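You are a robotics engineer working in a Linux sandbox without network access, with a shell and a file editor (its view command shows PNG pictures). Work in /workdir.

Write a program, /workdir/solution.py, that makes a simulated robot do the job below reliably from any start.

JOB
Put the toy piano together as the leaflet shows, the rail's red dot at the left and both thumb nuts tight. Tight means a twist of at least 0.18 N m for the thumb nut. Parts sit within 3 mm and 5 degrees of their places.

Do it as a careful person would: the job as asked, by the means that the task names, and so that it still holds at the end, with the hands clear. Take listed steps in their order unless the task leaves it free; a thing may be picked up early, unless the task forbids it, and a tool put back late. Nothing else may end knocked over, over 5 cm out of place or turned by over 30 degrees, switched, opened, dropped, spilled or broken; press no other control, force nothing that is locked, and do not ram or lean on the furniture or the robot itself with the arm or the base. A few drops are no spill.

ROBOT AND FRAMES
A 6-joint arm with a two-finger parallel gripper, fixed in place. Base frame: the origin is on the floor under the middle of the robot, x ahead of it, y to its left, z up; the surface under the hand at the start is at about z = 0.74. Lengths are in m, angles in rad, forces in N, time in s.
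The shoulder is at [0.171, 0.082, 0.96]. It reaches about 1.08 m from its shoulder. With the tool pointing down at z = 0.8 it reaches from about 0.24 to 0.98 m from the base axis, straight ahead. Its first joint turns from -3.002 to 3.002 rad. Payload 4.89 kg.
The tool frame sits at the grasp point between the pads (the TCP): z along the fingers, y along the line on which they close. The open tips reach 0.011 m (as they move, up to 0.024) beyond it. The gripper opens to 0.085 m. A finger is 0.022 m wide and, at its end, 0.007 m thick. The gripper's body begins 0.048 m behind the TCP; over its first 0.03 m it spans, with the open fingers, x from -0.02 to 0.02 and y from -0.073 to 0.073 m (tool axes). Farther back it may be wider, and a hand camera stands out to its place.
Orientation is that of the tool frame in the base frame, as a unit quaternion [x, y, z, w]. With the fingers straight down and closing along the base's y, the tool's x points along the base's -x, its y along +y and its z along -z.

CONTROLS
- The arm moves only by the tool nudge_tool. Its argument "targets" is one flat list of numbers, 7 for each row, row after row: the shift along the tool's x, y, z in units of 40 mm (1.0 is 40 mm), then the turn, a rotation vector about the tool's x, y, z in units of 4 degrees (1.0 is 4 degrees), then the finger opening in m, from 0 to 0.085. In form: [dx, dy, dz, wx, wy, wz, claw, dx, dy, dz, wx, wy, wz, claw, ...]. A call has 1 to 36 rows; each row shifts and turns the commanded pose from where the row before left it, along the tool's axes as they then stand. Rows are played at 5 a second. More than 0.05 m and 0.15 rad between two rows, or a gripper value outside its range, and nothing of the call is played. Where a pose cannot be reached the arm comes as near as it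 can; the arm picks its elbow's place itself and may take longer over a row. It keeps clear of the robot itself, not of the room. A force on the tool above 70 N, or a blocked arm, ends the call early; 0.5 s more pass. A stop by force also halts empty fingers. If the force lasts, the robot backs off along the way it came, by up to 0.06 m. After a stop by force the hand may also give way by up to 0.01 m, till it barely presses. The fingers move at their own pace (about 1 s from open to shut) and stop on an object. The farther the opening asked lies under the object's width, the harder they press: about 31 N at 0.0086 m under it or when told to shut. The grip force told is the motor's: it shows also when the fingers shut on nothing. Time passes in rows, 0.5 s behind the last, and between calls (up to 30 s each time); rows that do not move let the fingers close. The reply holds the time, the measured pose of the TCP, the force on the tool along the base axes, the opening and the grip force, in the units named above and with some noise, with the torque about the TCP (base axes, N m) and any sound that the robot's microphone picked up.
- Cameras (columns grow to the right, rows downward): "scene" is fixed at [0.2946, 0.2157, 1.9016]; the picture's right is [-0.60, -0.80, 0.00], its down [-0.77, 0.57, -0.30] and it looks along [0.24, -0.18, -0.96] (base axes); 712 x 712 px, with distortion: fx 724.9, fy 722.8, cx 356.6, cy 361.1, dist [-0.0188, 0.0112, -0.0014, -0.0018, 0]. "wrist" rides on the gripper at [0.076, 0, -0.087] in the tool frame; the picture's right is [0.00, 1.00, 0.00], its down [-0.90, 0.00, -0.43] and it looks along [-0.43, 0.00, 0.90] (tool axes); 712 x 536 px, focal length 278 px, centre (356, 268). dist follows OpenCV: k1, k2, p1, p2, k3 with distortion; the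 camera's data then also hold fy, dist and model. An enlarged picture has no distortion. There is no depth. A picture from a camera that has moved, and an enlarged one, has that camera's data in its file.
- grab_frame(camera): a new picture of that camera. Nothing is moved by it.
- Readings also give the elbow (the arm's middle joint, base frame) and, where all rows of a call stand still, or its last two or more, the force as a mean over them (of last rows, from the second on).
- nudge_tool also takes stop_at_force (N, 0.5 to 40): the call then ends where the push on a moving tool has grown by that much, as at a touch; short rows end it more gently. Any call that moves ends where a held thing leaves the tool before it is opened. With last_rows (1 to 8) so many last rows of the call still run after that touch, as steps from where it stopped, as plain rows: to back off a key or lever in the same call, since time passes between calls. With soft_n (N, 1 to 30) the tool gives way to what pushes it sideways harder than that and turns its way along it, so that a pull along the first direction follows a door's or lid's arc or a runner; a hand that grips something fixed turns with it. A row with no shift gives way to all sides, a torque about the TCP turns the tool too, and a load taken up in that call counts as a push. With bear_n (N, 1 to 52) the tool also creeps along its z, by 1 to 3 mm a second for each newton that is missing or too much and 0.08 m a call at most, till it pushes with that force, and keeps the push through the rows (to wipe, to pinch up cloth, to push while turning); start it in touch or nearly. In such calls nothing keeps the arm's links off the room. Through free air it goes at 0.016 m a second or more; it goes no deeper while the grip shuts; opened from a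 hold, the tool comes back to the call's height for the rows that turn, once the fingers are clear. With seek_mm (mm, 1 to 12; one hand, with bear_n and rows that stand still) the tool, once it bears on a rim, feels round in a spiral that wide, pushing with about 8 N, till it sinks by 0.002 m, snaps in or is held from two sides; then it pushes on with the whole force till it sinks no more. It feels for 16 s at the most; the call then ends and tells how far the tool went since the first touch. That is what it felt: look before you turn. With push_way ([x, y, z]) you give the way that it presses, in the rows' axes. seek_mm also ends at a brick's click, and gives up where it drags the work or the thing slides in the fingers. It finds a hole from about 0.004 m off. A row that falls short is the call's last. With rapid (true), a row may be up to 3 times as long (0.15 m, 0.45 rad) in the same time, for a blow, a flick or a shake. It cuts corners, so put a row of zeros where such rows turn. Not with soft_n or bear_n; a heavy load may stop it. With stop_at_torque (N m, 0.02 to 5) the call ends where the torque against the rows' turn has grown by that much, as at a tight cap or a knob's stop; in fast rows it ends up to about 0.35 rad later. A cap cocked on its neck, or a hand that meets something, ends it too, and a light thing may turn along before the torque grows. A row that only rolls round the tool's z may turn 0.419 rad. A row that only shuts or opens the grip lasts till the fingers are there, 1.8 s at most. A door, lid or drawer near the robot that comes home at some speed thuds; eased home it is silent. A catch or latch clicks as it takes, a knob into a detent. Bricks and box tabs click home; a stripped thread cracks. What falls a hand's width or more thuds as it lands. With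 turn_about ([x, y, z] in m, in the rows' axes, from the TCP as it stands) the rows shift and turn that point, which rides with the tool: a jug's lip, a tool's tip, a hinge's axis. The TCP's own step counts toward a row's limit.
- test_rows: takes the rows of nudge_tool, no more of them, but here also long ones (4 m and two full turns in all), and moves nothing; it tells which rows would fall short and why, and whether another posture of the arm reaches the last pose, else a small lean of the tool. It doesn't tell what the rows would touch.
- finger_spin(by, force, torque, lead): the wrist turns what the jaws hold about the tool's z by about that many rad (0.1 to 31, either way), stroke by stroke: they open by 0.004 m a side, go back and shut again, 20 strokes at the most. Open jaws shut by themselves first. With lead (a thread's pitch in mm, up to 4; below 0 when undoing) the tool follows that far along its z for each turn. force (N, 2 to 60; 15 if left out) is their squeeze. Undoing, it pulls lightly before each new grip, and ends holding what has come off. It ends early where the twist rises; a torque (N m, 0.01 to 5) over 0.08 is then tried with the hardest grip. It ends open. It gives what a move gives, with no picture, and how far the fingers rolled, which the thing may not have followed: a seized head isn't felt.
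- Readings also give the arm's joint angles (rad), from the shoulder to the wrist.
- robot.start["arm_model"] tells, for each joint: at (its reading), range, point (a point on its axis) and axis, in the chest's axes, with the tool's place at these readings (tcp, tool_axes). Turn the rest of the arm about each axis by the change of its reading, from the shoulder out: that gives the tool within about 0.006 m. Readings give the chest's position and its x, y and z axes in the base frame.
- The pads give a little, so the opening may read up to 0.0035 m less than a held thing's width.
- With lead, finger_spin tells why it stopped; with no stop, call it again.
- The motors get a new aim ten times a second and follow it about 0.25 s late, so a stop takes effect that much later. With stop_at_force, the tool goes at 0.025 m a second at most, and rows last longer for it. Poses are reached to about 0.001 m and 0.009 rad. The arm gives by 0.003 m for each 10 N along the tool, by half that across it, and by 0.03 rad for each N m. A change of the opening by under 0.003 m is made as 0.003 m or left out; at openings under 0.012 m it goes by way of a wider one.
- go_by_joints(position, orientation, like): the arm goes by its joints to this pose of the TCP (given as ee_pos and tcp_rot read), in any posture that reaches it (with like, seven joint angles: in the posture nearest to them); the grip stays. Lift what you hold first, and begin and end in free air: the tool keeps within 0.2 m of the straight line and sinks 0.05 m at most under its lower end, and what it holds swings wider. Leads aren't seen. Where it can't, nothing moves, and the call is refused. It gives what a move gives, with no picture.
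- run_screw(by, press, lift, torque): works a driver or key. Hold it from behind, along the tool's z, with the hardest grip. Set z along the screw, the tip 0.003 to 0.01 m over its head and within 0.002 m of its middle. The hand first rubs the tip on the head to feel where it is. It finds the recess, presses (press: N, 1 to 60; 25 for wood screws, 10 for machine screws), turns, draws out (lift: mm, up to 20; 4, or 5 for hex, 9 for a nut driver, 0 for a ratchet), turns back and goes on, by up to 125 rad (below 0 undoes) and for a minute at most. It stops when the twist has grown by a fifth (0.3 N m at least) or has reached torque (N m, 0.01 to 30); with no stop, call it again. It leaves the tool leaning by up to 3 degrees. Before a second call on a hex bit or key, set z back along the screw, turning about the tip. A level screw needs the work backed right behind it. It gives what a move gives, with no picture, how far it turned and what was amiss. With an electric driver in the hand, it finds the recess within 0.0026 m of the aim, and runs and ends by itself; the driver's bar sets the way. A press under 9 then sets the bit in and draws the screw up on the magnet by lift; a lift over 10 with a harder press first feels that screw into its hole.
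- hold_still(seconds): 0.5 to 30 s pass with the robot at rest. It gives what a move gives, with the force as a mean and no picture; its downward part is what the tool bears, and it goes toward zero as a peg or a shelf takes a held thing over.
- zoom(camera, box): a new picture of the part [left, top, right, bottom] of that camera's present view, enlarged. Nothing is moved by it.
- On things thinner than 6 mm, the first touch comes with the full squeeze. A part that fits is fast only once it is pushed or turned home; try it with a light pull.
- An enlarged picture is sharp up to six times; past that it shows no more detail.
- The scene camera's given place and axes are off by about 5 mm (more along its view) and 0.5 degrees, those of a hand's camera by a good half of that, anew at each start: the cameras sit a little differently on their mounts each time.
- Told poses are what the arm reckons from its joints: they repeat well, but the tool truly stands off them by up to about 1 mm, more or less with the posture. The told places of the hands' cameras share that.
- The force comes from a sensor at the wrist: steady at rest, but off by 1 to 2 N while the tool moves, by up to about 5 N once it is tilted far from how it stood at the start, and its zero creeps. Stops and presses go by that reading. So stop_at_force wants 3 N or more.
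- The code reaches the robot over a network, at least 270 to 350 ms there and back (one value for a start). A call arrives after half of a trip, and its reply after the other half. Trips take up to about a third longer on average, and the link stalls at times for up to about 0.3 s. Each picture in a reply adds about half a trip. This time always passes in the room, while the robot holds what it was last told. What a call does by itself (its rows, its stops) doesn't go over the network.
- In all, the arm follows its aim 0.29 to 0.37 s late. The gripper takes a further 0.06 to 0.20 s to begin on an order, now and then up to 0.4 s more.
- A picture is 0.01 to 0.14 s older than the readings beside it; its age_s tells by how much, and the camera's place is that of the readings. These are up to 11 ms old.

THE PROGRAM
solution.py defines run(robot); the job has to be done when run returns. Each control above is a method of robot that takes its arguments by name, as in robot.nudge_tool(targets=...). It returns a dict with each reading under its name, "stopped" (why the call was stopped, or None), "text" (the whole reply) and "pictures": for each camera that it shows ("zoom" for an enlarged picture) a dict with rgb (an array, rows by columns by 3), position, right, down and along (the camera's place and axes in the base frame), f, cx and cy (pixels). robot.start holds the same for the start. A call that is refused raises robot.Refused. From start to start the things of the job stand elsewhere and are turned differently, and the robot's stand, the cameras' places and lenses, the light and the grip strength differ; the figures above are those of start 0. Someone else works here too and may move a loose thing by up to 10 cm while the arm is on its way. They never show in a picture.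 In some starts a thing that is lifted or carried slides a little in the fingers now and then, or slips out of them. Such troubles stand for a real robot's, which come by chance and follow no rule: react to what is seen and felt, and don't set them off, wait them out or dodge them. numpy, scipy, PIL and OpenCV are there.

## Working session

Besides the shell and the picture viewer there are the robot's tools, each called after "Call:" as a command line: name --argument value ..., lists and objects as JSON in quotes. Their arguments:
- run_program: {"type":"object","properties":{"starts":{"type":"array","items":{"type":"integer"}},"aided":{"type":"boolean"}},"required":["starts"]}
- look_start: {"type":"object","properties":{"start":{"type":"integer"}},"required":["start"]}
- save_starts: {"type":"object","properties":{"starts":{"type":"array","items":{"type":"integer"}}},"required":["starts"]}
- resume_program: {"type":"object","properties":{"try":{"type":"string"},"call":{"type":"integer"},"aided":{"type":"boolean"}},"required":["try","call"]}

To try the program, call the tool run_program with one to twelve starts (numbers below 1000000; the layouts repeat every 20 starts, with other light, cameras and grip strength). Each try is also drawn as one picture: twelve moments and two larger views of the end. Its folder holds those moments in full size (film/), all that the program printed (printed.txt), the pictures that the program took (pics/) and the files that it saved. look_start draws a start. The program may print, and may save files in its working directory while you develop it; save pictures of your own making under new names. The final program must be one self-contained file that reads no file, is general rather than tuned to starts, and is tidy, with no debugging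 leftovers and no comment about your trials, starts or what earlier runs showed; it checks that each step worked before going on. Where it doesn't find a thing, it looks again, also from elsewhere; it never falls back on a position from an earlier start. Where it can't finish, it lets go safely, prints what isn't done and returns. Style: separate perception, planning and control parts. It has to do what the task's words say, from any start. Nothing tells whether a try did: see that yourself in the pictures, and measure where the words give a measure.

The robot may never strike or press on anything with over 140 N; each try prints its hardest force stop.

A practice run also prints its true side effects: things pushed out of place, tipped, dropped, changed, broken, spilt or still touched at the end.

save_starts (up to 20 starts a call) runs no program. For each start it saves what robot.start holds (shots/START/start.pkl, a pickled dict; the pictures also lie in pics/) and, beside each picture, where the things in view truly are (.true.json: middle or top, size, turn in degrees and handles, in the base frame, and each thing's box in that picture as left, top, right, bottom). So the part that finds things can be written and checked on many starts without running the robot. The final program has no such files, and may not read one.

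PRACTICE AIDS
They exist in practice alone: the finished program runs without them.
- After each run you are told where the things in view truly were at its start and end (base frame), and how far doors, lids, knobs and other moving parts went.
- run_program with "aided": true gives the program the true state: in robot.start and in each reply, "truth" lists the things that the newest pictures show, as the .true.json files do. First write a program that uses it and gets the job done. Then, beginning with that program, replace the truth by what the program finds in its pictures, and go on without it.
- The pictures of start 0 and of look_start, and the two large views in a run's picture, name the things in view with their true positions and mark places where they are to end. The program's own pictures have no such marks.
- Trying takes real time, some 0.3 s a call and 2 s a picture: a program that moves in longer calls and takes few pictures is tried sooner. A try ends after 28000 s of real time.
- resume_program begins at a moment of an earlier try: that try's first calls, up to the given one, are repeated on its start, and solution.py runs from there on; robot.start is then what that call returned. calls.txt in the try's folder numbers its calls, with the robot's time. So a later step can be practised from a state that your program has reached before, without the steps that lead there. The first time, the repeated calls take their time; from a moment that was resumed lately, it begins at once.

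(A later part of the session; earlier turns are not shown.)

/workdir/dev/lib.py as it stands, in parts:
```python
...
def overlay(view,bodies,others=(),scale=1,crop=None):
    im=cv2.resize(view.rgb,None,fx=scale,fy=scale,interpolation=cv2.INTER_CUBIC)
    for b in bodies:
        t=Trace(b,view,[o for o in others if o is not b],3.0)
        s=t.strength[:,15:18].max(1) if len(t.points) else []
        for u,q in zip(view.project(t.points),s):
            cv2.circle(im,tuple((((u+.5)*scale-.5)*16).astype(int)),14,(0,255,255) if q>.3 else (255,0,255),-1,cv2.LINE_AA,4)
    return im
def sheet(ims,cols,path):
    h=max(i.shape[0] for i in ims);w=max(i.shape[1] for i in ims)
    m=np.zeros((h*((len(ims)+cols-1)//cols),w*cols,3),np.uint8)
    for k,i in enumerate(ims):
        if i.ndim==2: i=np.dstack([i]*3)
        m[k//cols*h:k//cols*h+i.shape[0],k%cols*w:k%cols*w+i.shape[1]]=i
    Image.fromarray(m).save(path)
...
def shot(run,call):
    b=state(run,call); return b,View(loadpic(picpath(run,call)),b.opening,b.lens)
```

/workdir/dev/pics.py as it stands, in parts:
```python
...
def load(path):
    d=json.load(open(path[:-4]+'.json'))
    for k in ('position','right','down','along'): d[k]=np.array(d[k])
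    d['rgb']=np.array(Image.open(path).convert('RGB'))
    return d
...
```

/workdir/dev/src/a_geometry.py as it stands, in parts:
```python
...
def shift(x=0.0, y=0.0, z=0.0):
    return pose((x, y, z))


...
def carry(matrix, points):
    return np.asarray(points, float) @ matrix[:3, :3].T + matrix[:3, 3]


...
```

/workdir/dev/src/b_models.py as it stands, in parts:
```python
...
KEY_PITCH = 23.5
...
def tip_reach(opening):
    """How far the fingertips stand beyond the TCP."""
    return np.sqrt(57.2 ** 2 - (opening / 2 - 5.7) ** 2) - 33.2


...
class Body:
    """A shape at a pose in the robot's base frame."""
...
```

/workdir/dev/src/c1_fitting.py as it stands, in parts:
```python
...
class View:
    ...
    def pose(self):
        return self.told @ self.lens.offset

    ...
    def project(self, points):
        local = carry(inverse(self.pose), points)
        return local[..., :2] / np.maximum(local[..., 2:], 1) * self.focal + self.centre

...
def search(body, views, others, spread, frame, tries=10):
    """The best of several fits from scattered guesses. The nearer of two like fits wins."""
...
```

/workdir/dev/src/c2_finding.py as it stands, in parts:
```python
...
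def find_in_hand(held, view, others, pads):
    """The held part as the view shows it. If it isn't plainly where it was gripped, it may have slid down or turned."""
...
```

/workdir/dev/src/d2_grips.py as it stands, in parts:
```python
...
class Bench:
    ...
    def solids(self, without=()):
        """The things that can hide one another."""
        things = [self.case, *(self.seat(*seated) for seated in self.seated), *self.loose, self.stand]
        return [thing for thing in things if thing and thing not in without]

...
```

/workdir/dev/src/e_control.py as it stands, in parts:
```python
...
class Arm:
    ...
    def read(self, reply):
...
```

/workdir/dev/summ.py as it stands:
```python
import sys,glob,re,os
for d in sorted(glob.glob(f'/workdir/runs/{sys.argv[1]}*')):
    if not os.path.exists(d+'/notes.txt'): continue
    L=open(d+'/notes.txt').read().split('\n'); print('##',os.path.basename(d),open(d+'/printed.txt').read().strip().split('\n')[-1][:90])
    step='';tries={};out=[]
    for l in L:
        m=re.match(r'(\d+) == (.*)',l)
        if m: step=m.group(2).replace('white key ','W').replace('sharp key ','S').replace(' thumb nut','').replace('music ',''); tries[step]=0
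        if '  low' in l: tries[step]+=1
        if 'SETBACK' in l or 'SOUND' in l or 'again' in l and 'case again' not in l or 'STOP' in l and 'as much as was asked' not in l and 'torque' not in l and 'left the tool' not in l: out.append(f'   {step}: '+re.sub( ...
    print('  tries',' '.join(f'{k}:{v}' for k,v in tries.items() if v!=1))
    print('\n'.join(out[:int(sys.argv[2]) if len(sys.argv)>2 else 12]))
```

Call:
run_program --starts '[220,221,223,224,226,229,231,233,234,237]'

```text
start 220: the program ran to its end; ended at 430 s after 206 calls; force stops 0; side effects: tp nut1 on the floor; picture: runs/023_start220/film.png
truly, at the start (base frame, m): toy piano case middle [0.629, 0.025, 0.819], turned -90.0 degrees; right-notched piano key middle [0.565, -0.194, 0.757], turned -88.0 degrees; twin-notched piano key middle [0.563, 0.19, 0.757], turned -92.0 degrees; left-notched piano key middle [0.562, 0.348, 0.757], turned -88.0 degrees; right-notched piano key middle [0.563, 0.243, 0.757], turned -92.0 degrees; twin-notched piano key middle [0.566, -0.3, 0.757], turned -88.0 degrees; twin-notched piano key middle [0.562, 0.296, 0.757], turned -92.0 degrees; left-notched piano key middle [0.565, -0.141, 0.757], turned -88.0 degrees; plain piano key middle [0.565, -0.246, 0.757], turned -92.0 degrees; sharp piano key middle [0.395, 0.413, 0.754], turned 124.0 degrees; sharp piano key middle [0.588, 0.41, 0.763], turned 94.0 degrees; sharp piano key middle [0.562, 0.471, 0.763], turned -89.0 degrees; sharp piano key middle [0.389, -0.266, 0.754], turned -145.0 degrees; sharp piano key middle [0.531, -0.4, 0.763], turned -77.0 degrees; key rail middle [0.689, -0.303, 0.756], turned -84.0 degrees; music rest middle [0.678, 0.265, 0.787], turned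 -90.0 degrees
truly, at the end (base frame, m): toy piano case middle [0.629, 0.025, 0.819], turned -90.0 degrees; right-notched piano key middle [0.572, -0.112, 0.757], turned -96.0 degrees; twin-notched piano key middle [0.593, 0.084, 0.773], turned -90.0 degrees; left-notched piano key middle [0.562, 0.348, 0.757], turned -88.0 degrees; right-notched piano key middle [0.593, 0.108, 0.773], turned -90.0 degrees; twin-notched piano key middle [0.566, -0.3, 0.757], turned -88.0 degrees; twin-notched piano key middle [0.562, 0.296, 0.757], turned -92.0 degrees; left-notched piano key middle [0.594, 0.06, 0.773], turned -90.0 degrees; plain piano key middle [0.574, -0.158, 0.757], turned -90.0 degrees; sharp piano key middle [0.395, 0.413, 0.754], turned 124.0 degrees; sharp piano key middle [0.614, 0.088, 0.787], turned 130.0 degrees; sharp piano key middle [0.562, 0.471, 0.763], turned -89.0 degrees; sharp piano key middle [0.546, -0.082, 0.797], turned -105.0 degrees; sharp piano key middle [0.531, -0.4, 0.763], turned -77.0 degrees; key rail middle [0.689, -0.303, 0.756], turned -84.0 degrees; music rest middle [0.672, 0.266, 0.787], turned -90.0 degrees

start 221: the program ran to its end; ended at 453 s after 228 calls; force stops 0; side effects: none; picture: runs/023_start221/film.png
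truly, at the start (base frame, m): toy piano case middle [0.498, -0.526, 0.819], turned -135.0 degrees; right-notched piano key middle [0.299, -0.618, 0.757], turned 63.0 degrees; twin-notched piano key middle [0.569, -0.363, 0.757], turned -137.0 degrees; left-notched piano key middle [0.681, -0.251, 0.757], turned -133.0 degrees; right-notched piano key middle [0.607, -0.325, 0.757], turned -137.0 degrees; twin-notched piano key middle [0.113, -0.564, 0.748], turned -62.0 degrees; twin-notched piano key middle [0.644, -0.288, 0.757], turned -137.0 degrees; left-notched piano key middle [0.344, -0.585, 0.757], turned 45.0 degrees; plain piano key middle [0.261, -0.671, 0.757], turned -137.0 degrees; sharp piano key middle [0.758, -0.199, 0.763], turned -125.0 degrees; sharp piano key middle [0.584, -0.164, 0.754], turned -18.0 degrees; sharp piano key middle [0.659, -0.08, 0.754], turned 148.0 degrees; sharp piano key middle [0.237, -0.734, 0.763], turned -13.0 degrees; sharp piano key middle [0.169, -0.815, 0.763], turned 49.0 degrees; key rail middle [0.333, -0.756, 0.756], turned -135.0 degrees; music rest middle [0.703, -0.391, 0.787], turned -135.0 degrees
truly, at the end (base frame, m): toy piano case middle [0.498, -0.526, 0.819], turned -135.0 degrees; right-notched piano key middle [0.298, -0.619, 0.757], turned 62.0 degrees; twin-notched piano key middle [0.515, -0.459, 0.773], turned -135.0 degrees; left-notched piano key middle [0.681, -0.251, 0.757], turned -133.0 degrees; right-notched piano key middle [0.531, -0.443, 0.773], turned -135.0 degrees; twin-notched piano key middle [0.644, -0.288, 0.757], turned -137.0 degrees; left-notched piano key middle [0.358, -0.584, 0.757], turned 52.0 degrees; plain piano key middle [0.349, -0.614, 0.757], turned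 -131.0 degrees; sharp piano key middle [0.758, -0.199, 0.763], turned -125.0 degrees; sharp piano key middle [0.584, -0.164, 0.754], turned -18.0 degrees; sharp piano key middle [0.659, -0.08, 0.754], turned 148.0 degrees; sharp piano key middle [0.389, -0.637, 0.771], turned -106.0 degrees; sharp piano key middle [0.365, -0.613, 0.782], turned -107.0 degrees; key rail middle [0.333, -0.756, 0.756], turned -135.0 degrees; music rest middle [0.703, -0.391, 0.787], turned -135.0 degrees; thumb nut middle [0.56, -0.488, 0.79], turned -67.0 degrees

start 223: the program ran to its end; ended at 1088 s after 468 calls; force stops 0; side effects: none; picture: runs/023_start223/film.png
truly, at the start (base frame, m): toy piano case middle [0.624, 0.08, 0.819], turned -90.0 degrees; right-notched piano key middle [0.559, -0.138, 0.757], turned -88.0 degrees; twin-notched piano key middle [0.496, 0.238, 0.758], turned -85.0 degrees; left-notched piano key middle [0.559, 0.404, 0.757], turned -88.0 degrees; right-notched piano key middle [0.559, 0.299, 0.757], turned -92.0 degrees; twin-notched piano key middle [0.559, -0.244, 0.757], turned -88.0 degrees; twin-notched piano key middle [0.559, 0.352, 0.757], turned -92.0 degrees; left-notched piano key middle [0.559, -0.085, 0.757], turned -88.0 degrees; plain piano key middle [0.487, -0.342, 0.757], turned -97.0 degrees; sharp piano key middle [0.415, 0.507, 0.754], turned -161.0 degrees; sharp piano key middle [0.642, 0.539, 0.763], turned 44.0 degrees; sharp piano key middle [0.597, 0.469, 0.763], turned 117.0 degrees; sharp piano key middle [0.376, -0.197, 0.754], turned -175.0 degrees; sharp piano key middle [0.582, -0.362, 0.763], turned 164.0 degrees; key rail middle [0.67, -0.2, 0.756], turned -90.0 degrees; music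 rest middle [0.674, 0.32, 0.787], turned -90.0 degrees
truly, at the end (base frame, m): toy piano case middle [0.624, 0.08, 0.819], turned -90.0 degrees; right-notched piano key middle [0.589, 0.162, 0.773], turned -91.0 degrees; twin-notched piano key middle [0.589, 0.139, 0.773], turned -90.0 degrees; left-notched piano key middle [0.559, 0.404, 0.757], turned -88.0 degrees; right-notched piano key middle [0.422, 0.134, 0.8], turned -46.0 degrees; twin-notched piano key middle [0.558, -0.244, 0.757], turned -88.0 degrees; twin-notched piano key middle [0.559, 0.352, 0.757], turned -92.0 degrees; left-notched piano key middle [0.589, 0.115, 0.773], turned -89.0 degrees; plain piano key middle [0.565, -0.077, 0.757], turned -87.0 degrees; sharp piano key middle [0.415, 0.507, 0.754], turned -161.0 degrees; sharp piano key middle [0.668, 0.539, 0.763], turned 44.0 degrees; sharp piano key middle [0.613, 0.15, 0.797], turned -38.0 degrees; sharp piano key middle [0.494, 0.016, 0.762], turned 155.0 degrees; sharp piano key middle [0.582, -0.362, 0.763], turned 164.0 degrees; key rail middle [0.67, -0.2, 0.756], turned -90.0 degrees; music rest middle [0.674, 0.32, 0.787], turned -90.0 degrees
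Setback with the right-notched key: the part slipped out of the fingers
Setback with the right-notched key: the part slipped out of the fingers
Setback with the right-notched key: there is no right-notched key that can be taken
Setback with the right-notched key: there is no right-notched key that can be taken
Setback with the right-notched key: there is no right-notched key that can be taken
Setback with the right-notched key: there is no right-notched key that can be taken
Setback with the right-notched key: there is no right-notched key that can be taken
Setback with the right-notched key: there is no right-notched key that can be taken

start 224: the program ran to its end; ended at 368 s after 190 calls; force stops 0; side effects: none; picture: runs/023_start224/film.png
truly, at the start (base frame, m): toy piano case middle [0.533, -0.491, 0.819], turned -135.0 degrees; right-notched piano key middle [0.333, -0.599, 0.757], turned -133.0 degrees; twin-notched piano key middle [0.604, -0.328, 0.757], turned -137.0 degrees; left-notched piano key middle [0.555, -0.157, 0.748], turned 104.0 degrees; right-notched piano key middle [0.642, -0.29, 0.757], turned -137.0 degrees; twin-notched piano key middle [0.258, -0.674, 0.757], turned -133.0 degrees; twin-notched piano key middle [0.679, -0.253, 0.757], turned -137.0 degrees; left-notched piano key middle [0.37, -0.562, 0.757], turned -133.0 degrees; plain piano key middle [0.296, -0.636, 0.757], turned -137.0 degrees; sharp piano key middle [0.853, -0.19, 0.763], turned 173.0 degrees; sharp piano key middle [0.775, -0.157, 0.763], turned -136.0 degrees; sharp piano key middle [0.643, -0.089, 0.754], turned -63.0 degrees; sharp piano key middle [0.177, -0.548, 0.754], turned 107.0 degrees; sharp piano key middle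 [0.142, -0.685, 0.762], turned 38.0 degrees; key rail middle [0.355, -0.737, 0.756], turned 34.0 degrees; music rest middle [0.738, -0.356, 0.787], turned -135.0 degrees
truly, at the end (base frame, m): toy piano case middle [0.533, -0.491, 0.819], turned -135.0 degrees; right-notched piano key middle [0.326, -0.604, 0.757], turned -138.0 degrees; twin-notched piano key middle [0.55, -0.424, 0.773], turned -135.0 degrees; left-notched piano key middle [0.555, -0.157, 0.748], turned 104.0 degrees; right-notched piano key middle [0.566, -0.408, 0.773], turned -135.0 degrees; twin-notched piano key middle [0.258, -0.674, 0.757], turned -133.0 degrees; twin-notched piano key middle [0.679, -0.253, 0.757], turned -137.0 degrees; sharp piano key middle [0.853, -0.19, 0.763], turned 173.0 degrees; sharp piano key middle [0.638, -0.35, 0.763], turned -138.0 degrees; sharp piano key middle [0.643, -0.089, 0.754], turned -63.0 degrees; sharp piano key middle [0.458, -0.492, 0.779], turned 32.0 degrees; sharp piano key middle [0.142, -0.685, 0.762], turned 38.0 degrees; key rail middle [0.355, -0.737, 0.756], turned 34.0 degrees; music rest middle [0.738, -0.356, 0.787], turned -135.0 degrees; thumb nut middle [0.68, -0.343, 0.756], turned 110.0 degrees; thumb nut middle [0.883, -0.24, 0.756], turned 138.0 degrees

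start 226: the program ran to its end; ended at 472 s after 237 calls; force stops 0; side effects: none; picture: runs/023_start226/film.png
truly, at the start (base frame, m): toy piano case middle [0.427, -0.526, 0.819], turned -135.0 degrees; right-notched piano key middle [0.227, -0.635, 0.757], turned -133.0 degrees; twin-notched piano key middle [0.498, -0.363, 0.757], turned -137.0 degrees; left-notched piano key middle [0.61, -0.251, 0.757], turned -133.0 degrees; right-notched piano key middle [0.536, -0.325, 0.757], turned -137.0 degrees; twin-notched piano key middle [0.152, -0.71, 0.757], turned -133.0 degrees; twin-notched piano key middle [0.573, -0.288, 0.757], turned -137.0 degrees; left-notched piano key middle [0.264, -0.597, 0.757], turned -133.0 degrees; plain piano key middle [0.029, -0.757, 0.757], turned 46.0 degrees; sharp piano key middle [0.642, -0.22, 0.763], turned -134.0 degrees; sharp piano key middle [0.495, -0.151, 0.754], turned -167.0 degrees; sharp piano key middle [0.712, -0.223, 0.763], turned 11.0 degrees; sharp piano key middle [0.008, -0.595, 0.754], turned 3.0 degrees; sharp piano key middle [0.125, -0.606, 0.759], turned 37.0 degrees; key rail middle [0.262, -0.756, 0.756], turned -135.0 degrees; music rest middle [0.632, -0.391, 0.787], turned -135.0 degrees
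truly, at the end (base frame, m): toy piano case middle [0.427, -0.526, 0.819], turned -135.0 degrees; right-notched piano key middle [0.411, -0.493, 0.773], turned -135.0 degrees; twin-notched piano key middle [0.444, -0.459, 0.773], turned -135.0 degrees; left-notched piano key middle [0.61, -0.251, 0.757], turned -133.0 degrees; right-notched piano key middle [0.461, -0.443, 0.773], turned -135.0 degrees; twin-notched piano key middle [0.152, -0.71, 0.757], turned -133.0 degrees; twin-notched piano key middle [0.524, -0.346, 0.757], turned -136.0 degrees; left-notched piano key middle [0.427, -0.476, 0.773], turned -135.0 degrees; plain piano key middle [0.272, -0.602, 0.757], turned -122.0 degrees; sharp piano key middle [0.642, -0.22, 0.763], turned -134.0 degrees; sharp piano key middle [0.451, -0.294, 0.76], turned -169.0 degrees; sharp piano key middle [0.73, -0.241, 0.763], turned 11.0 degrees; sharp piano key middle [0.008, -0.595, 0.754], turned 3.0 degrees; sharp piano key middle [0.357, -0.539, 0.779], turned -170.0 degrees; key rail middle [0.262, -0.756, 0.756], turned -135.0 degrees; music rest middle [0.632, -0.391, 0.787], turned -135.0 degrees

start 229: the program ran to its end; ended at 1136 s after 484 calls; force stops 0; side effects: none; picture: runs/023_start229/film.png
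truly, at the start (base frame, m): toy piano case middle [0.498, -0.526, 0.819], turned -135.0 degrees; right-notched piano key middle [0.297, -0.635, 0.757], turned -133.0 degrees; twin-notched piano key middle [0.569, -0.363, 0.757], turned -137.0 degrees; left-notched piano key middle [0.681, -0.251, 0.757], turned -133.0 degrees; right-notched piano key middle [0.606, -0.326, 0.757], turned -137.0 degrees; twin-notched piano key middle [0.167, -0.826, 0.757], turned -132.0 degrees; twin-notched piano key middle [0.655, -0.295, 0.757], turned -138.0 degrees; left-notched piano key middle [0.301, -0.56, 0.757], turned -145.0 degrees; plain piano key middle [0.261, -0.671, 0.757], turned -137.0 degrees; sharp piano key middle [0.688, -0.207, 0.763], turned -141.0 degrees; sharp piano key middle [0.549, -0.198, 0.754], turned -84.0 degrees; sharp piano key middle [0.767, -0.165, 0.763], turned -134.0 degrees; sharp piano key middle [0.247, -0.735, 0.763], turned 43.0 degrees; sharp piano key middle [0.116, -0.582, 0.754], turned -38.0 degrees; key rail middle [0.332, -0.757, 0.756], turned -135.0 degrees; music rest middle [0.703, -0.392, 0.787], turned -135.0 degrees
truly, at the end (base frame, m): toy piano case middle [0.498, -0.526, 0.819], turned -135.0 degrees; right-notched piano key middle [0.47, -0.463, 0.78], turned -125.0 degrees; twin-notched piano key middle [0.569, -0.363, 0.757], turned -137.0 degrees; left-notched piano key middle [0.681, -0.251, 0.757], turned -133.0 degrees; right-notched piano key middle [0.532, -0.443, 0.773], turned -135.0 degrees; twin-notched piano key middle [0.186, -0.845, 0.757], turned -132.0 degrees; twin-notched piano key middle [0.655, -0.295, 0.757], turned -138.0 degrees; left-notched piano key middle [0.301, -0.561,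 0.757], turned -145.0 degrees; plain piano key middle [0.362, -0.586, 0.757], turned 39.0 degrees; sharp piano key middle [0.688, -0.207, 0.763], turned -141.0 degrees; sharp piano key middle [0.526, -0.271, 0.745], turned -82.0 degrees; sharp piano key middle [0.768, -0.165, 0.763], turned -134.0 degrees; sharp piano key middle [0.443, -0.564, 0.779], turned -137.0 degrees; sharp piano key middle [0.116, -0.582, 0.754], turned -38.0 degrees; key rail middle [0.332, -0.757, 0.756], turned -135.0 degrees; music rest middle [0.703, -0.392, 0.787], turned -135.0 degrees
Setback with the right-notched key: the right-notched key doesn't go in
Setback with the right-notched key: the case isn't where it was
Setback with the right-notched key: the piano isn't where it was
Setback with the right-notched key: the piano isn't where it was
Setback with the right-notched key: the piano isn't where it was
Setback with the right-notched key: the piano isn't where it was

start 231: the program ran to its end; ended at 459 s after 225 calls; force stops 0; side effects: none; picture: runs/023_start231/film.png
truly, at the start (base frame, m): toy piano case middle [0.774, -0.07, 0.819], turned -90.0 degrees; right-notched piano key middle [0.709, -0.288, 0.757], turned -88.0 degrees; twin-notched piano key middle [0.709, 0.096, 0.757], turned -92.0 degrees; left-notched piano key middle [0.709, 0.254, 0.757], turned -88.0 degrees; right-notched piano key middle [0.69, 0.14, 0.757], turned -93.0 degrees; twin-notched piano key middle [0.562, -0.356, 0.748], turned 177.0 degrees; twin-notched piano key middle [0.709, 0.202, 0.757], turned -92.0 degrees; left-notched piano key middle [0.709, -0.235, 0.757], turned -88.0 degrees; plain piano key middle [0.709, -0.34, 0.757], turned -92.0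 degrees; sharp piano key middle [0.571, 0.241, 0.754], turned 17.0 degrees; sharp piano key middle [0.709, 0.337, 0.763], turned -91.0 degrees; sharp piano key middle [0.709, 0.376, 0.763], turned -89.0 degrees; sharp piano key middle [0.692, -0.412, 0.763], turned 24.0 degrees; sharp piano key middle [0.709, -0.482, 0.763], turned -89.0 degrees; key rail middle [0.82, -0.35, 0.756], turned -90.0 degrees; music rest middle [0.824, 0.17, 0.787], turned -90.0 degrees
truly, at the end (base frame, m): toy piano case middle [0.774, -0.07, 0.819], turned -90.0 degrees; right-notched piano key middle [0.723, -0.234, 0.757], turned -85.0 degrees; twin-notched piano key middle [0.739, -0.012, 0.773], turned -90.0 degrees; left-notched piano key middle [0.709, 0.254, 0.757], turned -88.0 degrees; right-notched piano key middle [0.739, 0.012, 0.773], turned -90.0 degrees; twin-notched piano key middle [0.562, -0.356, 0.748], turned 177.0 degrees; twin-notched piano key middle [0.709, 0.202, 0.757], turned -92.0 degrees; left-notched piano key middle [0.739, -0.035, 0.773], turned -90.0 degrees; plain piano key middle [0.721, -0.239, 0.774], turned -103.0 degrees; sharp piano key middle [0.571, 0.241, 0.754], turned 17.0 degrees; sharp piano key middle [0.709, 0.337, 0.763], turned -91.0 degrees; sharp piano key middle [0.736, 0.376, 0.763], turned -89.0 degrees; sharp piano key middle [0.696, -0.401, 0.763], turned 19.0 degrees; sharp piano key middle [0.709, -0.483, 0.763], turned -89.0 degrees; key rail middle [0.82, -0.35, 0.756], turned -90.0 degrees; music rest middle [0.824, 0.17, 0.787], turned -90.0 degrees

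start 233: the program ran to its end; ended at 489 s after 258 calls; force stops 0; side effects: none; picture: runs/023_start233/film.png
truly, at the start (base frame, m): toy piano case middle [0.427, -0.526, 0.819], turned -135.0 degrees; right-notched piano key middle [0.227, -0.635, 0.757], turned -133.0 degrees; twin-notched piano key middle [0.498, -0.363, 0.757], turned -137.0 degrees; left-notched piano key middle [0.481, -0.155, 0.748], turned -71.0 degrees; right-notched piano key middle [0.536, -0.325, 0.757], turned -137.0 degrees; twin-notched piano key middle [0.152, -0.71, 0.757], turned -133.0 degrees; twin-notched piano key middle [0.573, -0.288, 0.757], turned -137.0 degrees; left-notched piano key middle [0.264, -0.597, 0.757], turned -133.0 degrees; plain piano key middle [0.19, -0.671, 0.757], turned -137.0 degrees; sharp piano key middle [0.662, -0.281, 0.763], turned -91.0 degrees; sharp piano key middle [0.669, -0.192, 0.763], turned -136.0 degrees; sharp piano key middle [0.697, -0.165, 0.763], turned -134.0 degrees; sharp piano key middle [0.12, -0.742, 0.763], turned -136.0 degrees; sharp piano key middle [0.016, -0.635, 0.754], turned 112.0 degrees; key rail middle [0.267, -0.835, 0.756], turned 43.0 degrees; music rest middle [0.632, -0.391, 0.787], turned -135.0 degrees
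truly, at the end (base frame, m): toy piano case middle [0.427, -0.526, 0.819], turned -135.0 degrees; right-notched piano key middle [0.411, -0.493, 0.773], turned -135.0 degrees; twin-notched piano key middle [0.445, -0.46, 0.773], turned -135.0 degrees; left-notched piano key middle [0.481, -0.155, 0.748], turned -71.0 degrees; right-notched piano key middle [0.461, -0.443, 0.773], turned -135.0 degrees; twin-notched piano key middle [0.286, -0.601, 0.757], turned -136.0 degrees; twin-notched piano key middle [0.394, -0.51, 0.773], turned -135.0 degrees; left-notched piano key middle [0.428, -0.476, 0.773], turned -135.0 degrees; plain piano key middle [0.239, -0.736, 0.757], turned -137.0 degrees; sharp piano key middle [0.538, -0.402, 0.763], turned -117.0 degrees; sharp piano key middle [0.669, -0.192, 0.763], turned -136.0 degrees; sharp piano key middle [0.697, -0.165, 0.763], turned -134.0 degrees; sharp piano key middle [0.145, -0.704, 0.754], turned -44.0 degrees; sharp piano key middle [0.016, -0.635, 0.754], turned 112.0 degrees; key rail middle [0.267, -0.835, 0.756], turned 43.0 degrees; music rest middle [0.636, -0.395, 0.787], turned -135.0 degrees

start 234: the program ran to its end; ended at 598 s after 294 calls; force stops 0; side effects: none; picture: runs/023_start234/film.png
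truly, at the start (base frame, m): toy piano case middle [0.624, 0.13, 0.819], turned -90.0 degrees; right-notched piano key middle [0.516, -0.088, 0.757], turned 93.0 degrees; twin-notched piano key middle [0.559, 0.296, 0.757], turned -92.0 degrees; left-notched piano key middle [0.559, 0.454, 0.757], turned -88.0 degrees; right-notched piano key middle [0.559, 0.349, 0.757], turned -92.0 degrees; twin-notched piano key middle [0.559, -0.194, 0.757], turned -88.0 degrees; twin-notched piano key middle [0.436, 0.468, 0.748], turned -167.0 degrees; left-notched piano key middle [0.559, -0.035, 0.757], turned -88.0 degrees; plain piano key middle [0.559, -0.14, 0.757], turned -92.0 degrees; sharp piano key middle [0.559, 0.498, 0.763], turned -89.0 degrees; sharp piano key middle [0.559, 0.537, 0.763], turned -91.0 degrees; sharp piano key middle [0.559, 0.576, 0.763], turned -89.0 degrees; sharp piano key middle [0.414, -0.301, 0.754], turned -98.0 degrees; sharp piano key middle [0.431, -0.187, 0.754], turned 131.0 degrees; key rail middle [0.686, -0.246, 0.756], turned -83.0 degrees; music rest middle [0.674, 0.37, 0.787], turned -90.0 degrees
truly, at the end (base frame, m): toy piano case middle [0.624, 0.13, 0.819], turned -90.0 degrees; right-notched piano key middle [0.589, 0.142, 0.773], turned -90.0 degrees; twin-notched piano key middle [0.589, 0.189, 0.773], turned -90.0 degrees; left-notched piano key middle [0.571, 0.235, 0.791], turned -65.0 degrees; right-notched piano key middle [0.589, 0.212, 0.773], turned -90.0 degrees; twin-notched piano key middle [0.589, 0.118, 0.773], turned -90.0 degrees; twin-notched piano key middle [0.589, 0.095, 0.773], turned -90.0 degrees; left-notched piano key middle [0.589, 0.165, 0.773], turned -90.0 degrees; plain piano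 key middle [0.562, -0.059, 0.757], turned -85.0 degrees; sharp piano key middle [0.591, 0.331, 0.763], turned -90.0 degrees; sharp piano key middle [0.559, 0.537, 0.763], turned -91.0 degrees; sharp piano key middle [0.587, 0.577, 0.763], turned -89.0 degrees; sharp piano key middle [0.414, -0.301, 0.754], turned -98.0 degrees; sharp piano key middle [0.489, -0.032, 0.754], turned 180.0 degrees; key rail middle [0.686, -0.246, 0.756], turned -83.0 degrees; music rest middle [0.674, 0.37, 0.787], turned -90.0 degrees

start 237: the program ran to its end; ended at 471 s after 248 calls; force stops 0; side effects: none; picture: runs/023_start237/film.png
truly, at the start (base frame, m): toy piano case middle [0.463, -0.561, 0.819], turned -135.0 degrees; right-notched piano key middle [0.262, -0.67, 0.757], turned -133.0 degrees; twin-notched piano key middle [0.534, -0.398, 0.757], turned -137.0 degrees; left-notched piano key middle [0.645, -0.286, 0.757], turned -133.0 degrees; right-notched piano key middle [0.571, -0.361, 0.757], turned -137.0 degrees; twin-notched piano key middle [0.187, -0.745, 0.757], turned -133.0 degrees; twin-notched piano key middle [0.609, -0.323, 0.757], turned -137.0 degrees; left-notched piano key middle [0.3, -0.632, 0.757], turned -133.0 degrees; plain piano key middle [0.226, -0.707, 0.757], turned -137.0 degrees; sharp piano key middle [0.677, -0.255, 0.763], turned -134.0 degrees; sharp piano key middle [0.666, -0.184, 0.763], turned -125.0 degrees; sharp piano key middle [0.574, -0.209, 0.754], turned 143.0 degrees; sharp piano key middle [0.169, -0.779, 0.763], turned 49.0 degrees; sharp piano key middle [0.126, -0.807, 0.763], turned -134.0 degrees; key rail middle [0.288, -0.845, 0.756], turned 69.0 degrees; music rest middle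 [0.668, -0.427, 0.787], turned -135.0 degrees
truly, at the end (base frame, m): toy piano case middle [0.463, -0.561, 0.819], turned -135.0 degrees; right-notched piano key middle [0.446, -0.528, 0.773], turned -135.0 degrees; twin-notched piano key middle [0.48, -0.495, 0.773], turned -135.0 degrees; left-notched piano key middle [0.645, -0.287, 0.757], turned -133.0 degrees; right-notched piano key middle [0.496, -0.478, 0.773], turned -135.0 degrees; twin-notched piano key middle [0.187, -0.745, 0.757], turned -133.0 degrees; twin-notched piano key middle [0.542, -0.405, 0.757], turned -136.0 degrees; left-notched piano key middle [0.463, -0.511, 0.773], turned -135.0 degrees; plain piano key middle [0.385, -0.585, 0.784], turned -137.0 degrees; sharp piano key middle [0.677, -0.255, 0.763], turned -134.0 degrees; sharp piano key middle [0.666, -0.184, 0.763], turned -125.0 degrees; sharp piano key middle [0.496, -0.431, 0.797], turned -166.0 degrees; sharp piano key middle [0.306, -0.605, 0.754], turned -158.0 degrees; music rest middle [0.668, -0.427, 0.787], turned -135.0 degrees; thumb nut middle [0.616, -0.383, 0.762], turned -15.0 degrees; thumb nut middle [0.823, -0.303, 0.756], turned 146.0 degrees
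```

```bash
cd /workdir; grep -h "DRAG\|drag\|touch" runs/023_*/notes.txt | cut -c1-140; for d in runs/023_*; do echo -n "${d#runs/}: "; grep -h "DROP" $d/notes.txt | sed 's/.*DROP //; s/-notched//;s/ key//;s/\.[0-9]//g' | tr '\n' ';'; echo; done; python3 dev/summ.py 023 4 | grep -v "^$" | cut -c1-130; awk '/== white key 1/{f=1} f' runs/023_start229/notes.txt | grep -v "as much as was asked" | cut -c1-130 | head -50
```

```text
40 touch [-0.2 -0.1 1.0 0.2 0.0 0.3] [0.1 0.7 0.6]
41 dragged [28.4 0.0 1.2 0.1 -0.3 0.3] [3.0 1.1 4.1]
49 DRAG thumb nut [0.3 -29.1 -0.7] [-0.3 0.3 -120.6]
40 touch [-1.1 -0.4 0.9 0.0 0.1 -0.1] [0.30 -0.30 0.50]
41 dragged [28.1 -0.7 0.8 -0.0 -0.1 -0.1] [2.2 -1.2 3.2]
49 DRAG thumb nut [0.6 -29.2 -0.4] [-0.6 -0.5 -88.5]
40 touch [-0.4 0.1 0.9 0.4 -0.2 0.3] [0.40 -0.10 0.40]
41 dragged [-29.6 -0.1 1.3 -0.1 -0.3 0.3] [-2.3 -0.4 4.2]
49 DRAG sharp key [0.1 25.8 -0.8] [0.5 1.1 0.1]
40 touch [-0.32 -0.34 -0.04 0.10 -0.01 -0.33] [-0.8 0.2 1.3]
41 dragged [-30.0 -0.1 -0.0 0.1 0.1 -0.3] [-1.4 1.8 3.2]
49 DRAG sharp key [0.1 24.6 0.2] [-0.29 -0.29 0.39]
40 touch [0.9 0.6 1.3 0.1 0.2 -0.0] [-0.40 0.00 0.30]
41 dragged [-28.9 0.3 1.3 -0.1 -0.4 -0.1] [-1.6 2.2 4.8]
49 DRAG sharp key [0.3 24.9 -0.3] [0.2 1.2 -0.4]
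76 touch [-0.3 -0.3 1.8 0.1 0.0 0.1] [-0.8 -0.4 0.6]
77 dragged [-30.5 -0.7 1.8 0.3 0.1 0.1] [-2.3 -0.7 2.6]
85 DRAG twin-notched key [-0.0 27.2 -0.9] [-0.1 -0.7 0.1]
70 touch [0.3 0.1 0.8 0.3 -0.0 -0.1] [0.8 0.8 0.0]
71 dragged [-29.9 0.2 1.0 0.3 -0.0 -0.1] [-1.9 0.6 3.1]
79 DRAG sharp key [-0.0 26.9 -0.0] [-0.8 -0.8 0.5]
40 touch [-0.8 1.0 0.9 0.0 -0.3 0.1] [0.0 0.5 1.0]
41 dragged [28.6 0.4 0.9 -0.2 -0.2 0.1] [2.3 -2.7 4.9]
49 DRAG thumb nut [0.4 -17.6 -0.6] [0.2 -0.1 57.3]
64 touch [-0.3 0.4 1.1 -0.3 0.1 0.0] [0.8 -0.3 0.0]
65 dragged [-29.7 0.2 0.9 -0.4 0.2 0.0] [-2.4 -0.2 5.1]
73 DRAG sharp key [-0.2 26.6 -0.2] [-0.7 -1.7 0.4]
40 touch [-0.1 0.6 1.4 -0.0 -0.2 0.1] [0.0 0.5 1.5]
41 dragged [-29.7 0.0 1.4 -0.0 -0.2 0.2] [-1.0 1.0 2.2]
49 DRAG left-notched key [1.1 27.3 -0.6] [0.1 -0.7 -0.0]
023_start220: right | 116 126 | [46 -42 99];plain | 135 145 | [81 -35 98];sharp | 155 165 | [-49 -13 103];thumb nut | 174 184 | [-115 18 152];sharp | 194 204 | [23 -13 73];
023_start221: left | 137 147 | [129 -66 64];plain | 156 166 | [81 -35 99];sharp | 176 186 | [74 -16 104];thumb nut | 195 205 | [-107 13 96];sharp | 216 226 | [97 -11 104];
023_start223: plain | 396 406 | [82 -34 95];sharp | 415 425 | [3 -48 73];thumb nut | 434 444 | [-107 11 152];sharp | 456 466 | [-32 -14 106];
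023_start224: left | 102 112 | [51 -48 99];plain | 121 131 | [92 -36 99];sharp | 140 150 | [-78 -14 103];thumb nut | 159 169 | [-107 13 122];sharp | 178 188 | [36 -24 73];
023_start226: twin | 143 153 | [-82 -45 99];plain | 164 174 | [97 -35 99];sharp | 185 195 | [34 -31 74];thumb nut | 206 216 | [-111 15 153];sharp | 225 235 | [-80 -76 70];
023_start229: right | 393 403 | [-13 -33 69];plain | 412 422 | [77 -29 99];sharp | 431 441 | [-53 -48 71];thumb nut | 451 461 | [-101 9 152];sharp | 472 482 | [24 -11 104];
023_start231: right | 147 157 | [47 -42 99];plain | 166 176 | [82 -35 98];sharp | 186 196 | [291 -72 71];thumb nut | 205 215 | [-107 13 122];
023_start233: twin | 185 195 | [46 -36 98];sharp | 207 217 | [-62 -11 129];thumb nut | 227 237 | [-107 13 122];sharp | 246 256 | [336 -60 103];
023_start234: left | 205 215 | [-6 -41 101];plain | 224 234 | [92 -37 99];sharp | 244 254 | [-101 -18 106];thumb nut | 263 273 | [-106 12 122];sharp | 282 292 | [74 -43 71];
023_start237: twin | 157 167 | [-51 -43 99];plain | 176 186 | [81 -35 69];sharp | 196 206 | [-40 -33 72];thumb nut | 215 225 | [-105 12 122];sharp | 236 246 | [110 -22 104];
## 023_start220 
  tries W2:2 drop W4:0 drop W8:0 drop S2:0 drop left:0 drop S4:0
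## 023_start221 
  tries W1:5 W2:2 drop W3:0 drop W8:0 drop S3:0 drop left:0 drop S5:0
## 023_start223 Setback with the right-notched key: there is no right-notched key that can be taken
  tries W1:2 W4:0 drop W6:0 drop W8:0 drop S2:0 drop left:0 drop S4:0
   W1: 58 SETBACK the part slipped out of the fingers
   W1: 108 SETBACK the part slipped out of the fingers
   W4: 194 SETBACK there is no right-notched key that can be taken
   W4: 231 SETBACK there is no right-notched key that can be taken
## 023_start224 
  tries W2:2 drop W3:0 drop W8:0 drop S2:0 drop left:0 drop S4:0
## 023_start226 
  tries W2:2 drop W5:0 drop W8:0 drop S3:0 drop left:0 drop S4:0
## 023_start229 Setback with the right-notched key: the piano isn't where it was
  tries W1:20 drop W4:0 drop W8:0 drop S3:0 drop left:0 drop S4:0
   W1: 180 SETBACK the right-notched key doesn't go in
   W1: 348 SETBACK the case isn't where it was
   W1: 362 SETBACK the piano isn't where it was
   W1: 369 SETBACK the piano isn't where it was
## 023_start231 
  tries W2:2 drop W4:0 drop W8:0 drop S3:0 drop left:0 drop S5:0
   drop S5: 222 SETBACK the part slipped out of the fingers
## 023_start233 
  tries W1:4 W2:3 W4:3 drop W6:0 drop W8:0 drop S3:0 drop left:0 drop S5:0
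   drop W8: 197 SETBACK the plain key isn't where it was
## 023_start234 
  tries W1:2 drop W7:0 drop W8:0 drop S1:0 drop left:0 drop S4:0
## 023_start237 
  tries W2:4 drop W5:0 drop W8:0 drop S3:0 drop left:0 drop S4:0
85 == white key 1
87 seen right-notched key 0.92 [0.6 -0.7 0.3 0.1 0.0 -0.6] None 18.00
89   still 0.91 [-0.13 -0.06 0.27 0.22 0.01 -0.03]
91 take [-0.5 -0.0 -0.5 -0.0 -0.1 0.0] 0.20 [-0.7 -1.0 0.7]
94   held 0.88 [0.1 -0.1 -1.1 -0.3 -0.4 0.5] [-0.5 -0.9 0.3]
94   case 0.69 0.11 [0.10 -0.38 -0.01 -0.00 0.00 -0.01]
102   low False 7 False [0.3 -0.1 15.8 -0.1 -0.0 14.7] [-3.7 2.8 1.0] [0.08 -0.12 0.02]
104   held 0.86 [0.03 -0.01 -0.04 0.00 -0.21 -0.04] [-1.0 -0.7 -0.2]
104   case 0.75 0.11 [-0.6 0.3 -0.1 -0.0 -0.0 -0.0]
112   low False 7 False [-0.2 -0.2 14.5 -0.1 -0.2 14.3] [-0.9 -0.2 0.5] [0.04 -0.16 0.01]
113   held 0.90 [-0.1 -0.1 -0.6 0.5 -2.7 -0.1] [-0.9 -0.2 0.5]
113   verify [18.8 14.5]
115   held 0.91 [0.12 0.00 -0.01 0.00 -0.10 -0.01] [-0.6 -0.5 -0.1]
115   case 0.73 0.10 [0.17 -0.07 -0.00 0.00 -0.00 -0.00]
118   low True 2 False [0.1 -0.2 14.0 0.4 -0.2 14.1] [-0.6 0.6 0.2] [-0.10 -0.09 0.01]
119   held 0.82 [0.1 -0.0 -0.6 -0.1 -2.5 0.2] [-0.6 0.6 0.2]
119   verify [18.2 14.3]
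121   held 0.83 [-0.06 -0.00 -0.01 0.00 0.13 -0.01] [-0.7 -0.6 0.6]
121   case 0.70 0.11 [0.02 -0.14 -0.00 -0.00 0.00 -0.01]
124   low True 2 False [0.6 -0.3 14.4 0.8 -0.3 14.6] [-0.8 -0.7 0.6] [0.11 -0.10 0.00]
125   push True [14.2 14.5] [-3.6 0.0 5.3]
126   held 0.78 [0.2 0.0 -0.7 -0.5 -1.4 -0.1] [-3.6 0.0 5.3]
126   verify [17.3 15.3]
128   held 0.73 [-0.00 0.00 -0.01 0.00 -0.02 -0.01] [-0.10 0.10 -0.10]
128   case 0.75 0.12 [-0.15 0.20 -0.11 -0.00 -0.00 0.02]
134   low True 5 False [0.1 -0.2 15.9 -0.4 -0.2 16.3] [-1.3 -0.4 0.6] [0.06 -0.14 -0.02]
136   held 0.81 [-0.1 0.0 -0.4 -0.1 -1.8 0.2] [-0.40 -0.40 0.30]
136   case 0.76 0.10 [0.13 -0.06 -0.00 0.00 -0.00 0.00]
143   low True 6 False [-0.0 1.0 16.3 -0.4 1.0 16.4] [-1.4 0.0 0.8] [0.01 -0.18 -0.01]
145   held 0.80 [-0.1 0.0 -0.2 -0.1 -1.6 -0.2] [-0.50 -0.30 0.00]
145   case 0.78 0.09 [-0.10 0.04 0.00 -0.00 0.00 -0.00]
147   low True 1 False [0.1 -0.9 17.4 -0.2 -0.9 17.6] [-0.9 -0.6 1.0] [0.06 -0.12 -0.01]
149   held 0.80 [0.01 0.00 -0.00 0.00 -0.02 -0.00] [-0.7 -0.7 -0.3]
149   case 0.76 0.09 [0.01 -0.01 0.00 0.00 0.00 -0.00]
151   low True 1 False [0.1 -0.0 17.5 0.7 -0.0 17.2] [-1.0 -0.2 0.8] [0.02 -0.10 -0.01]
153   held 0.81 [0.01 0.00 -0.00 0.01 -0.02 -0.01] [-0.5 -0.1 -0.6]
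153   case 0.72 0.10 [-0.08 0.07 0.00 0.00 0.00 0.00]
161   low False 7 False [1.3 0.1 17.3 1.1 0.1 17.5] [-0.8 -0.3 0.6] [0.05 -0.06 -0.01]
163   held 0.79 [-0.01 0.00 -0.01 0.01 -0.01 -0.01] [-0.6 -0.6 -0.2]
163   case 0.72 0.11 [1.3 -0.4 -0.0 0.0 -0.0 0.1]
165   low True 1 False [-0.9 -0.2 17.6 -1.4 -0.2 17.2] [-0.6 -0.3 0.5] [0.04 -0.07 -0.02]
167   held 0.81 [0.01 0.00 0.00 0.00 -0.01 -0.00] [-1.0 0.1 0.4]
167   case 0.77 0.09 [-1.1 0.2 0.0 0.0 0.0 -0.0]
175   low False 7 False [-0.0 1.7 17.2 -0.3 1.7 17.0] [-0.8 0.0 0.3] [-0.01 -0.09 -0.01]
177   held 0.80 [0.2 0.1 -0.7 -0.5 -1.0 -0.0] [-0.9 -0.3 0.0]
177   case 0.79 0.09 [-0.11 0.10 0.00 0.00 0.00 0.00]
179   low True 1 False [-0.1 -1.2 17.8 0.2 -1.2 18.2] [-0.6 -0.2 0.4] [0.04 -0.03 0.00]
180 SETBACK the right-notched key doesn't go in
190 piano 0.64 [0.44 0.50 0.02 -0.00 -0.00 -0.15]
196 found 0 of 1
```

```bash
cd /workdir; cat > /tmp/t12.py <<'EOF'
exec(open('/workdir/dev/lib.py').read())
ims=[]
for a in sys.argv[1:]:
    run,c=a.split(':'); b,v=shot(run,int(c))
    held=Body(b.load.kind,v.tool@b.load.pose); pads=v.tool@shift(z=tip_reach(b.width)-3)
    f=find_in_hand(held,v,b.solids(),pads); frame=pose(f.middle,b.case.pose[:3,:3])
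    p=search(b.piano,[v],[f,*b.loose],(1.2,1.2,.3,.02,.02,.3),frame,2)
    im=overlay(v,[f,p],[f,p],1.4)
    for x in (np.arange(8)-3.5)*KEY_PITCH:
        for y,top in ((13,32.3),(-76,28.2)):
            u=v.project(carry(p.pose,[(x,y,16),(x,y,top)])); cv2.line(im,*[tuple((((q+.5)*1.4-.5)*16).astype(int)) for q in u],(255,255,0),1,cv2.LINE_AA,4)
    cv2.putText(im,a,(5,25),0,.7,(255,255,0),2); ims.append(im)
sheet(ims,2,'/tmp/v.png')
EOF
python3 /tmp/t12.py 023_start229:94 023_start229:113; for k in 221 233 237; do awk '/== white key 1/{f=1} /== white key 3|== drop/{f=0} f' runs/023_start$k/notes.txt | grep "==\|low\|verify\|case\|check" | cut -c1-110; done
```

```text
49 == white key 1
59   case 0.73 0.10 [-0.11 0.04 0.00 0.00 0.00 -0.00]
61   low True 1 True [-0.8 0.1 13.1 -0.9 0.1 13.0] [-0.5 0.5 0.6] [0.05 0.01 0.00]
62   verify [16.9 13.0]
64   case 0.74 0.10 [-0.20 0.00 0.00 -0.00 0.00 -0.01]
70   low True 5 True [-0.1 -0.3 13.5 -0.0 -0.3 13.5] [-1.1 0.9 0.5] [0.00 -0.03 0.01]
71   verify [16.3 13.4]
73   case 0.72 0.10 [-0.11 -0.10 0.00 -0.00 0.00 -0.01]
81   low False 7 True [0.2 -0.2 13.2 -0.4 -0.2 13.4] [-0.8 0.8 0.9] [-0.07 -0.08 0.02]
82   verify [16.5 13.5]
84   case 0.74 0.10 [0.10 0.07 -0.00 0.00 -0.00 0.01]
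90   low True 5 False [0.3 -0.4 14.0 0.2 -0.4 14.2] [0.00 0.00 0.50] [0.04 -0.04 0.01]
91   verify [17.6 14.0]
93   case 0.79 0.11 [-0.10 -0.07 -0.20 -0.02 -0.01 -0.03]
96   low True 2 False [0.2 -0.5 14.6 0.2 -0.5 14.6] [0.00 -0.50 0.20] [-0.04 0.02 -0.01]
98   verify [15.4 14.6]
101   check 0.97 [0.0 -0.1 1.0 0.2 0.7 0.4]
101 == white key 2
110   case 0.67 0.14 [0.6 0.2 -0.0 0.0 0.0 0.1]
118   low False 7 False [-1.0 -0.4 17.9 -0.6 -0.4 17.9] [0.0 -0.7 0.2] [0.10 0.01 0.01]
120   case 0.61 0.13 [0.03 -0.14 -0.00 0.00 0.00 0.00]
124   low True 3 True [-0.1 -0.2 13.3 0.2 -0.2 13.2] [0.40 -0.10 -0.30] [0.02 0.03 0.01]
125   verify [13.4 13.2]
128   check 0.96 [-0.4 0.1 0.3 0.6 0.1 0.2]
49 == white key 1
58   case 0.72 0.10 [-0.7 -0.0 0.0 0.0 -0.0 -0.0]
62   low True 3 True [0.4 -0.7 13.9 0.4 -0.7 13.4] [-1.0 1.8 2.9] [-0.06 -0.10 0.06]
63   verify [15.6 13.4]
65   case 0.69 0.10 [0.04 0.05 0.00 0.00 -0.00 0.00]
70   low True 4 False [0.2 -0.5 13.9 -0.1 -0.5 13.7] [-0.1 -0.1 0.6] [0.03 0.00 0.02]
71   verify [16.4 13.6]
73   case 0.73 0.10 [-0.06 -0.03 0.00 0.00 -0.00 -0.00]
75   low True 1 True [-0.1 -0.7 14.4 0.2 -0.7 14.3] [-1.6 1.2 2.7] [-0.07 -0.09 0.01]
76   verify [15.8 14.0]
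78   case 0.73 0.09 [-0.02 0.03 0.00 0.00 -0.00 0.00]
84   low True 5 True [0.2 -0.1 13.1 0.2 -0.1 13.2] [-2.3 1.5 0.6] [-0.06 -0.03 -0.03]
85   verify [13.1 13.2]
88   check 0.96 [0.06 0.03 0.48 0.23 -0.08 -0.04]
88 == white key 2
97   case 0.69 0.14 [-0.08 0.03 0.00 0.00 0.00 -0.01]
99   low True 1 True [0.4 0.0 13.8 0.3 0.0 13.6] [-1.0 1.1 2.8] [-0.13 -0.07 0.01]
100   verify [15.7 13.5]
102   case 0.70 0.13 [0.00 -0.12 -0.00 -0.00 -0.00 -0.01]
104   low True 1 False [0.5 0.1 15.1 0.4 0.1 15.0] [0.40 0.10 -0.10] [-0.01 0.07 0.01]
106   verify [15.7 13.2]
108   case 0.68 0.13 [-0.02 0.02 0.00 0.00 0.00 -0.01]
110   low True 1 True [0.2 -0.3 12.4 0.2 -0.3 12.7] [-0.6 0.7 -0.3] [0.02 0.07 0.01]
111   verify [14.0 12.7]
114   check 0.98 [0.2 0.0 0.5 0.0 0.6 0.0]
49 == white key 1
58   case 0.71 0.11 [0.00 -0.05 0.00 0.00 -0.00 -0.00]
66   low False 7 True [0.1 -0.4 13.1 -0.3 -0.4 12.9] [-0.4 0.6 -0.5] [-0.03 0.09 -0.02]
67   verify [13.6 13.2]
70   check 0.96 [0.35 -0.03 0.41 0.31 0.15 -0.30]
70 == white key 2
79   case 0.72 0.14 [-0.14 0.01 0.00 0.00 0.00 0.00]
84   low True 4 True [0.1 -0.4 12.6 -0.3 -0.4 12.9] [-1.0 0.9 1.3] [-0.04 -0.03 0.03]
85   verify [16.8 13.1]
87   case 0.71 0.13 [-0.06 0.07 0.00 0.00 -0.00 0.01]
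89   low True 1 True [-0.1 -0.2 13.0 0.1 -0.2 13.1] [-0.7 0.7 1.3] [-0.05 -0.05 0.00]
90   verify [16.4 13.0]
92   case 0.72 0.13 [-0.10 -0.02 0.00 -0.00 0.00 0.00]
95   low True 2 True [0.0 -0.1 13.4 0.3 -0.1 13.4] [-1.4 1.4 1.2] [-0.07 -0.04 0.02]
96   verify [16.8 13.9]
98   case 0.72 0.14 [-0.06 -0.01 0.00 0.00 -0.00 0.01]
106   low False 7 True [0.3 -0.3 13.2 0.3 -0.3 13.0] [-2.0 1.6 1.1] [0.06 -0.03 0.00]
107   verify [13.3 13.1]
110   check 0.93 [0.2 -0.2 1.1 -0.2 1.1 -0.1]
```

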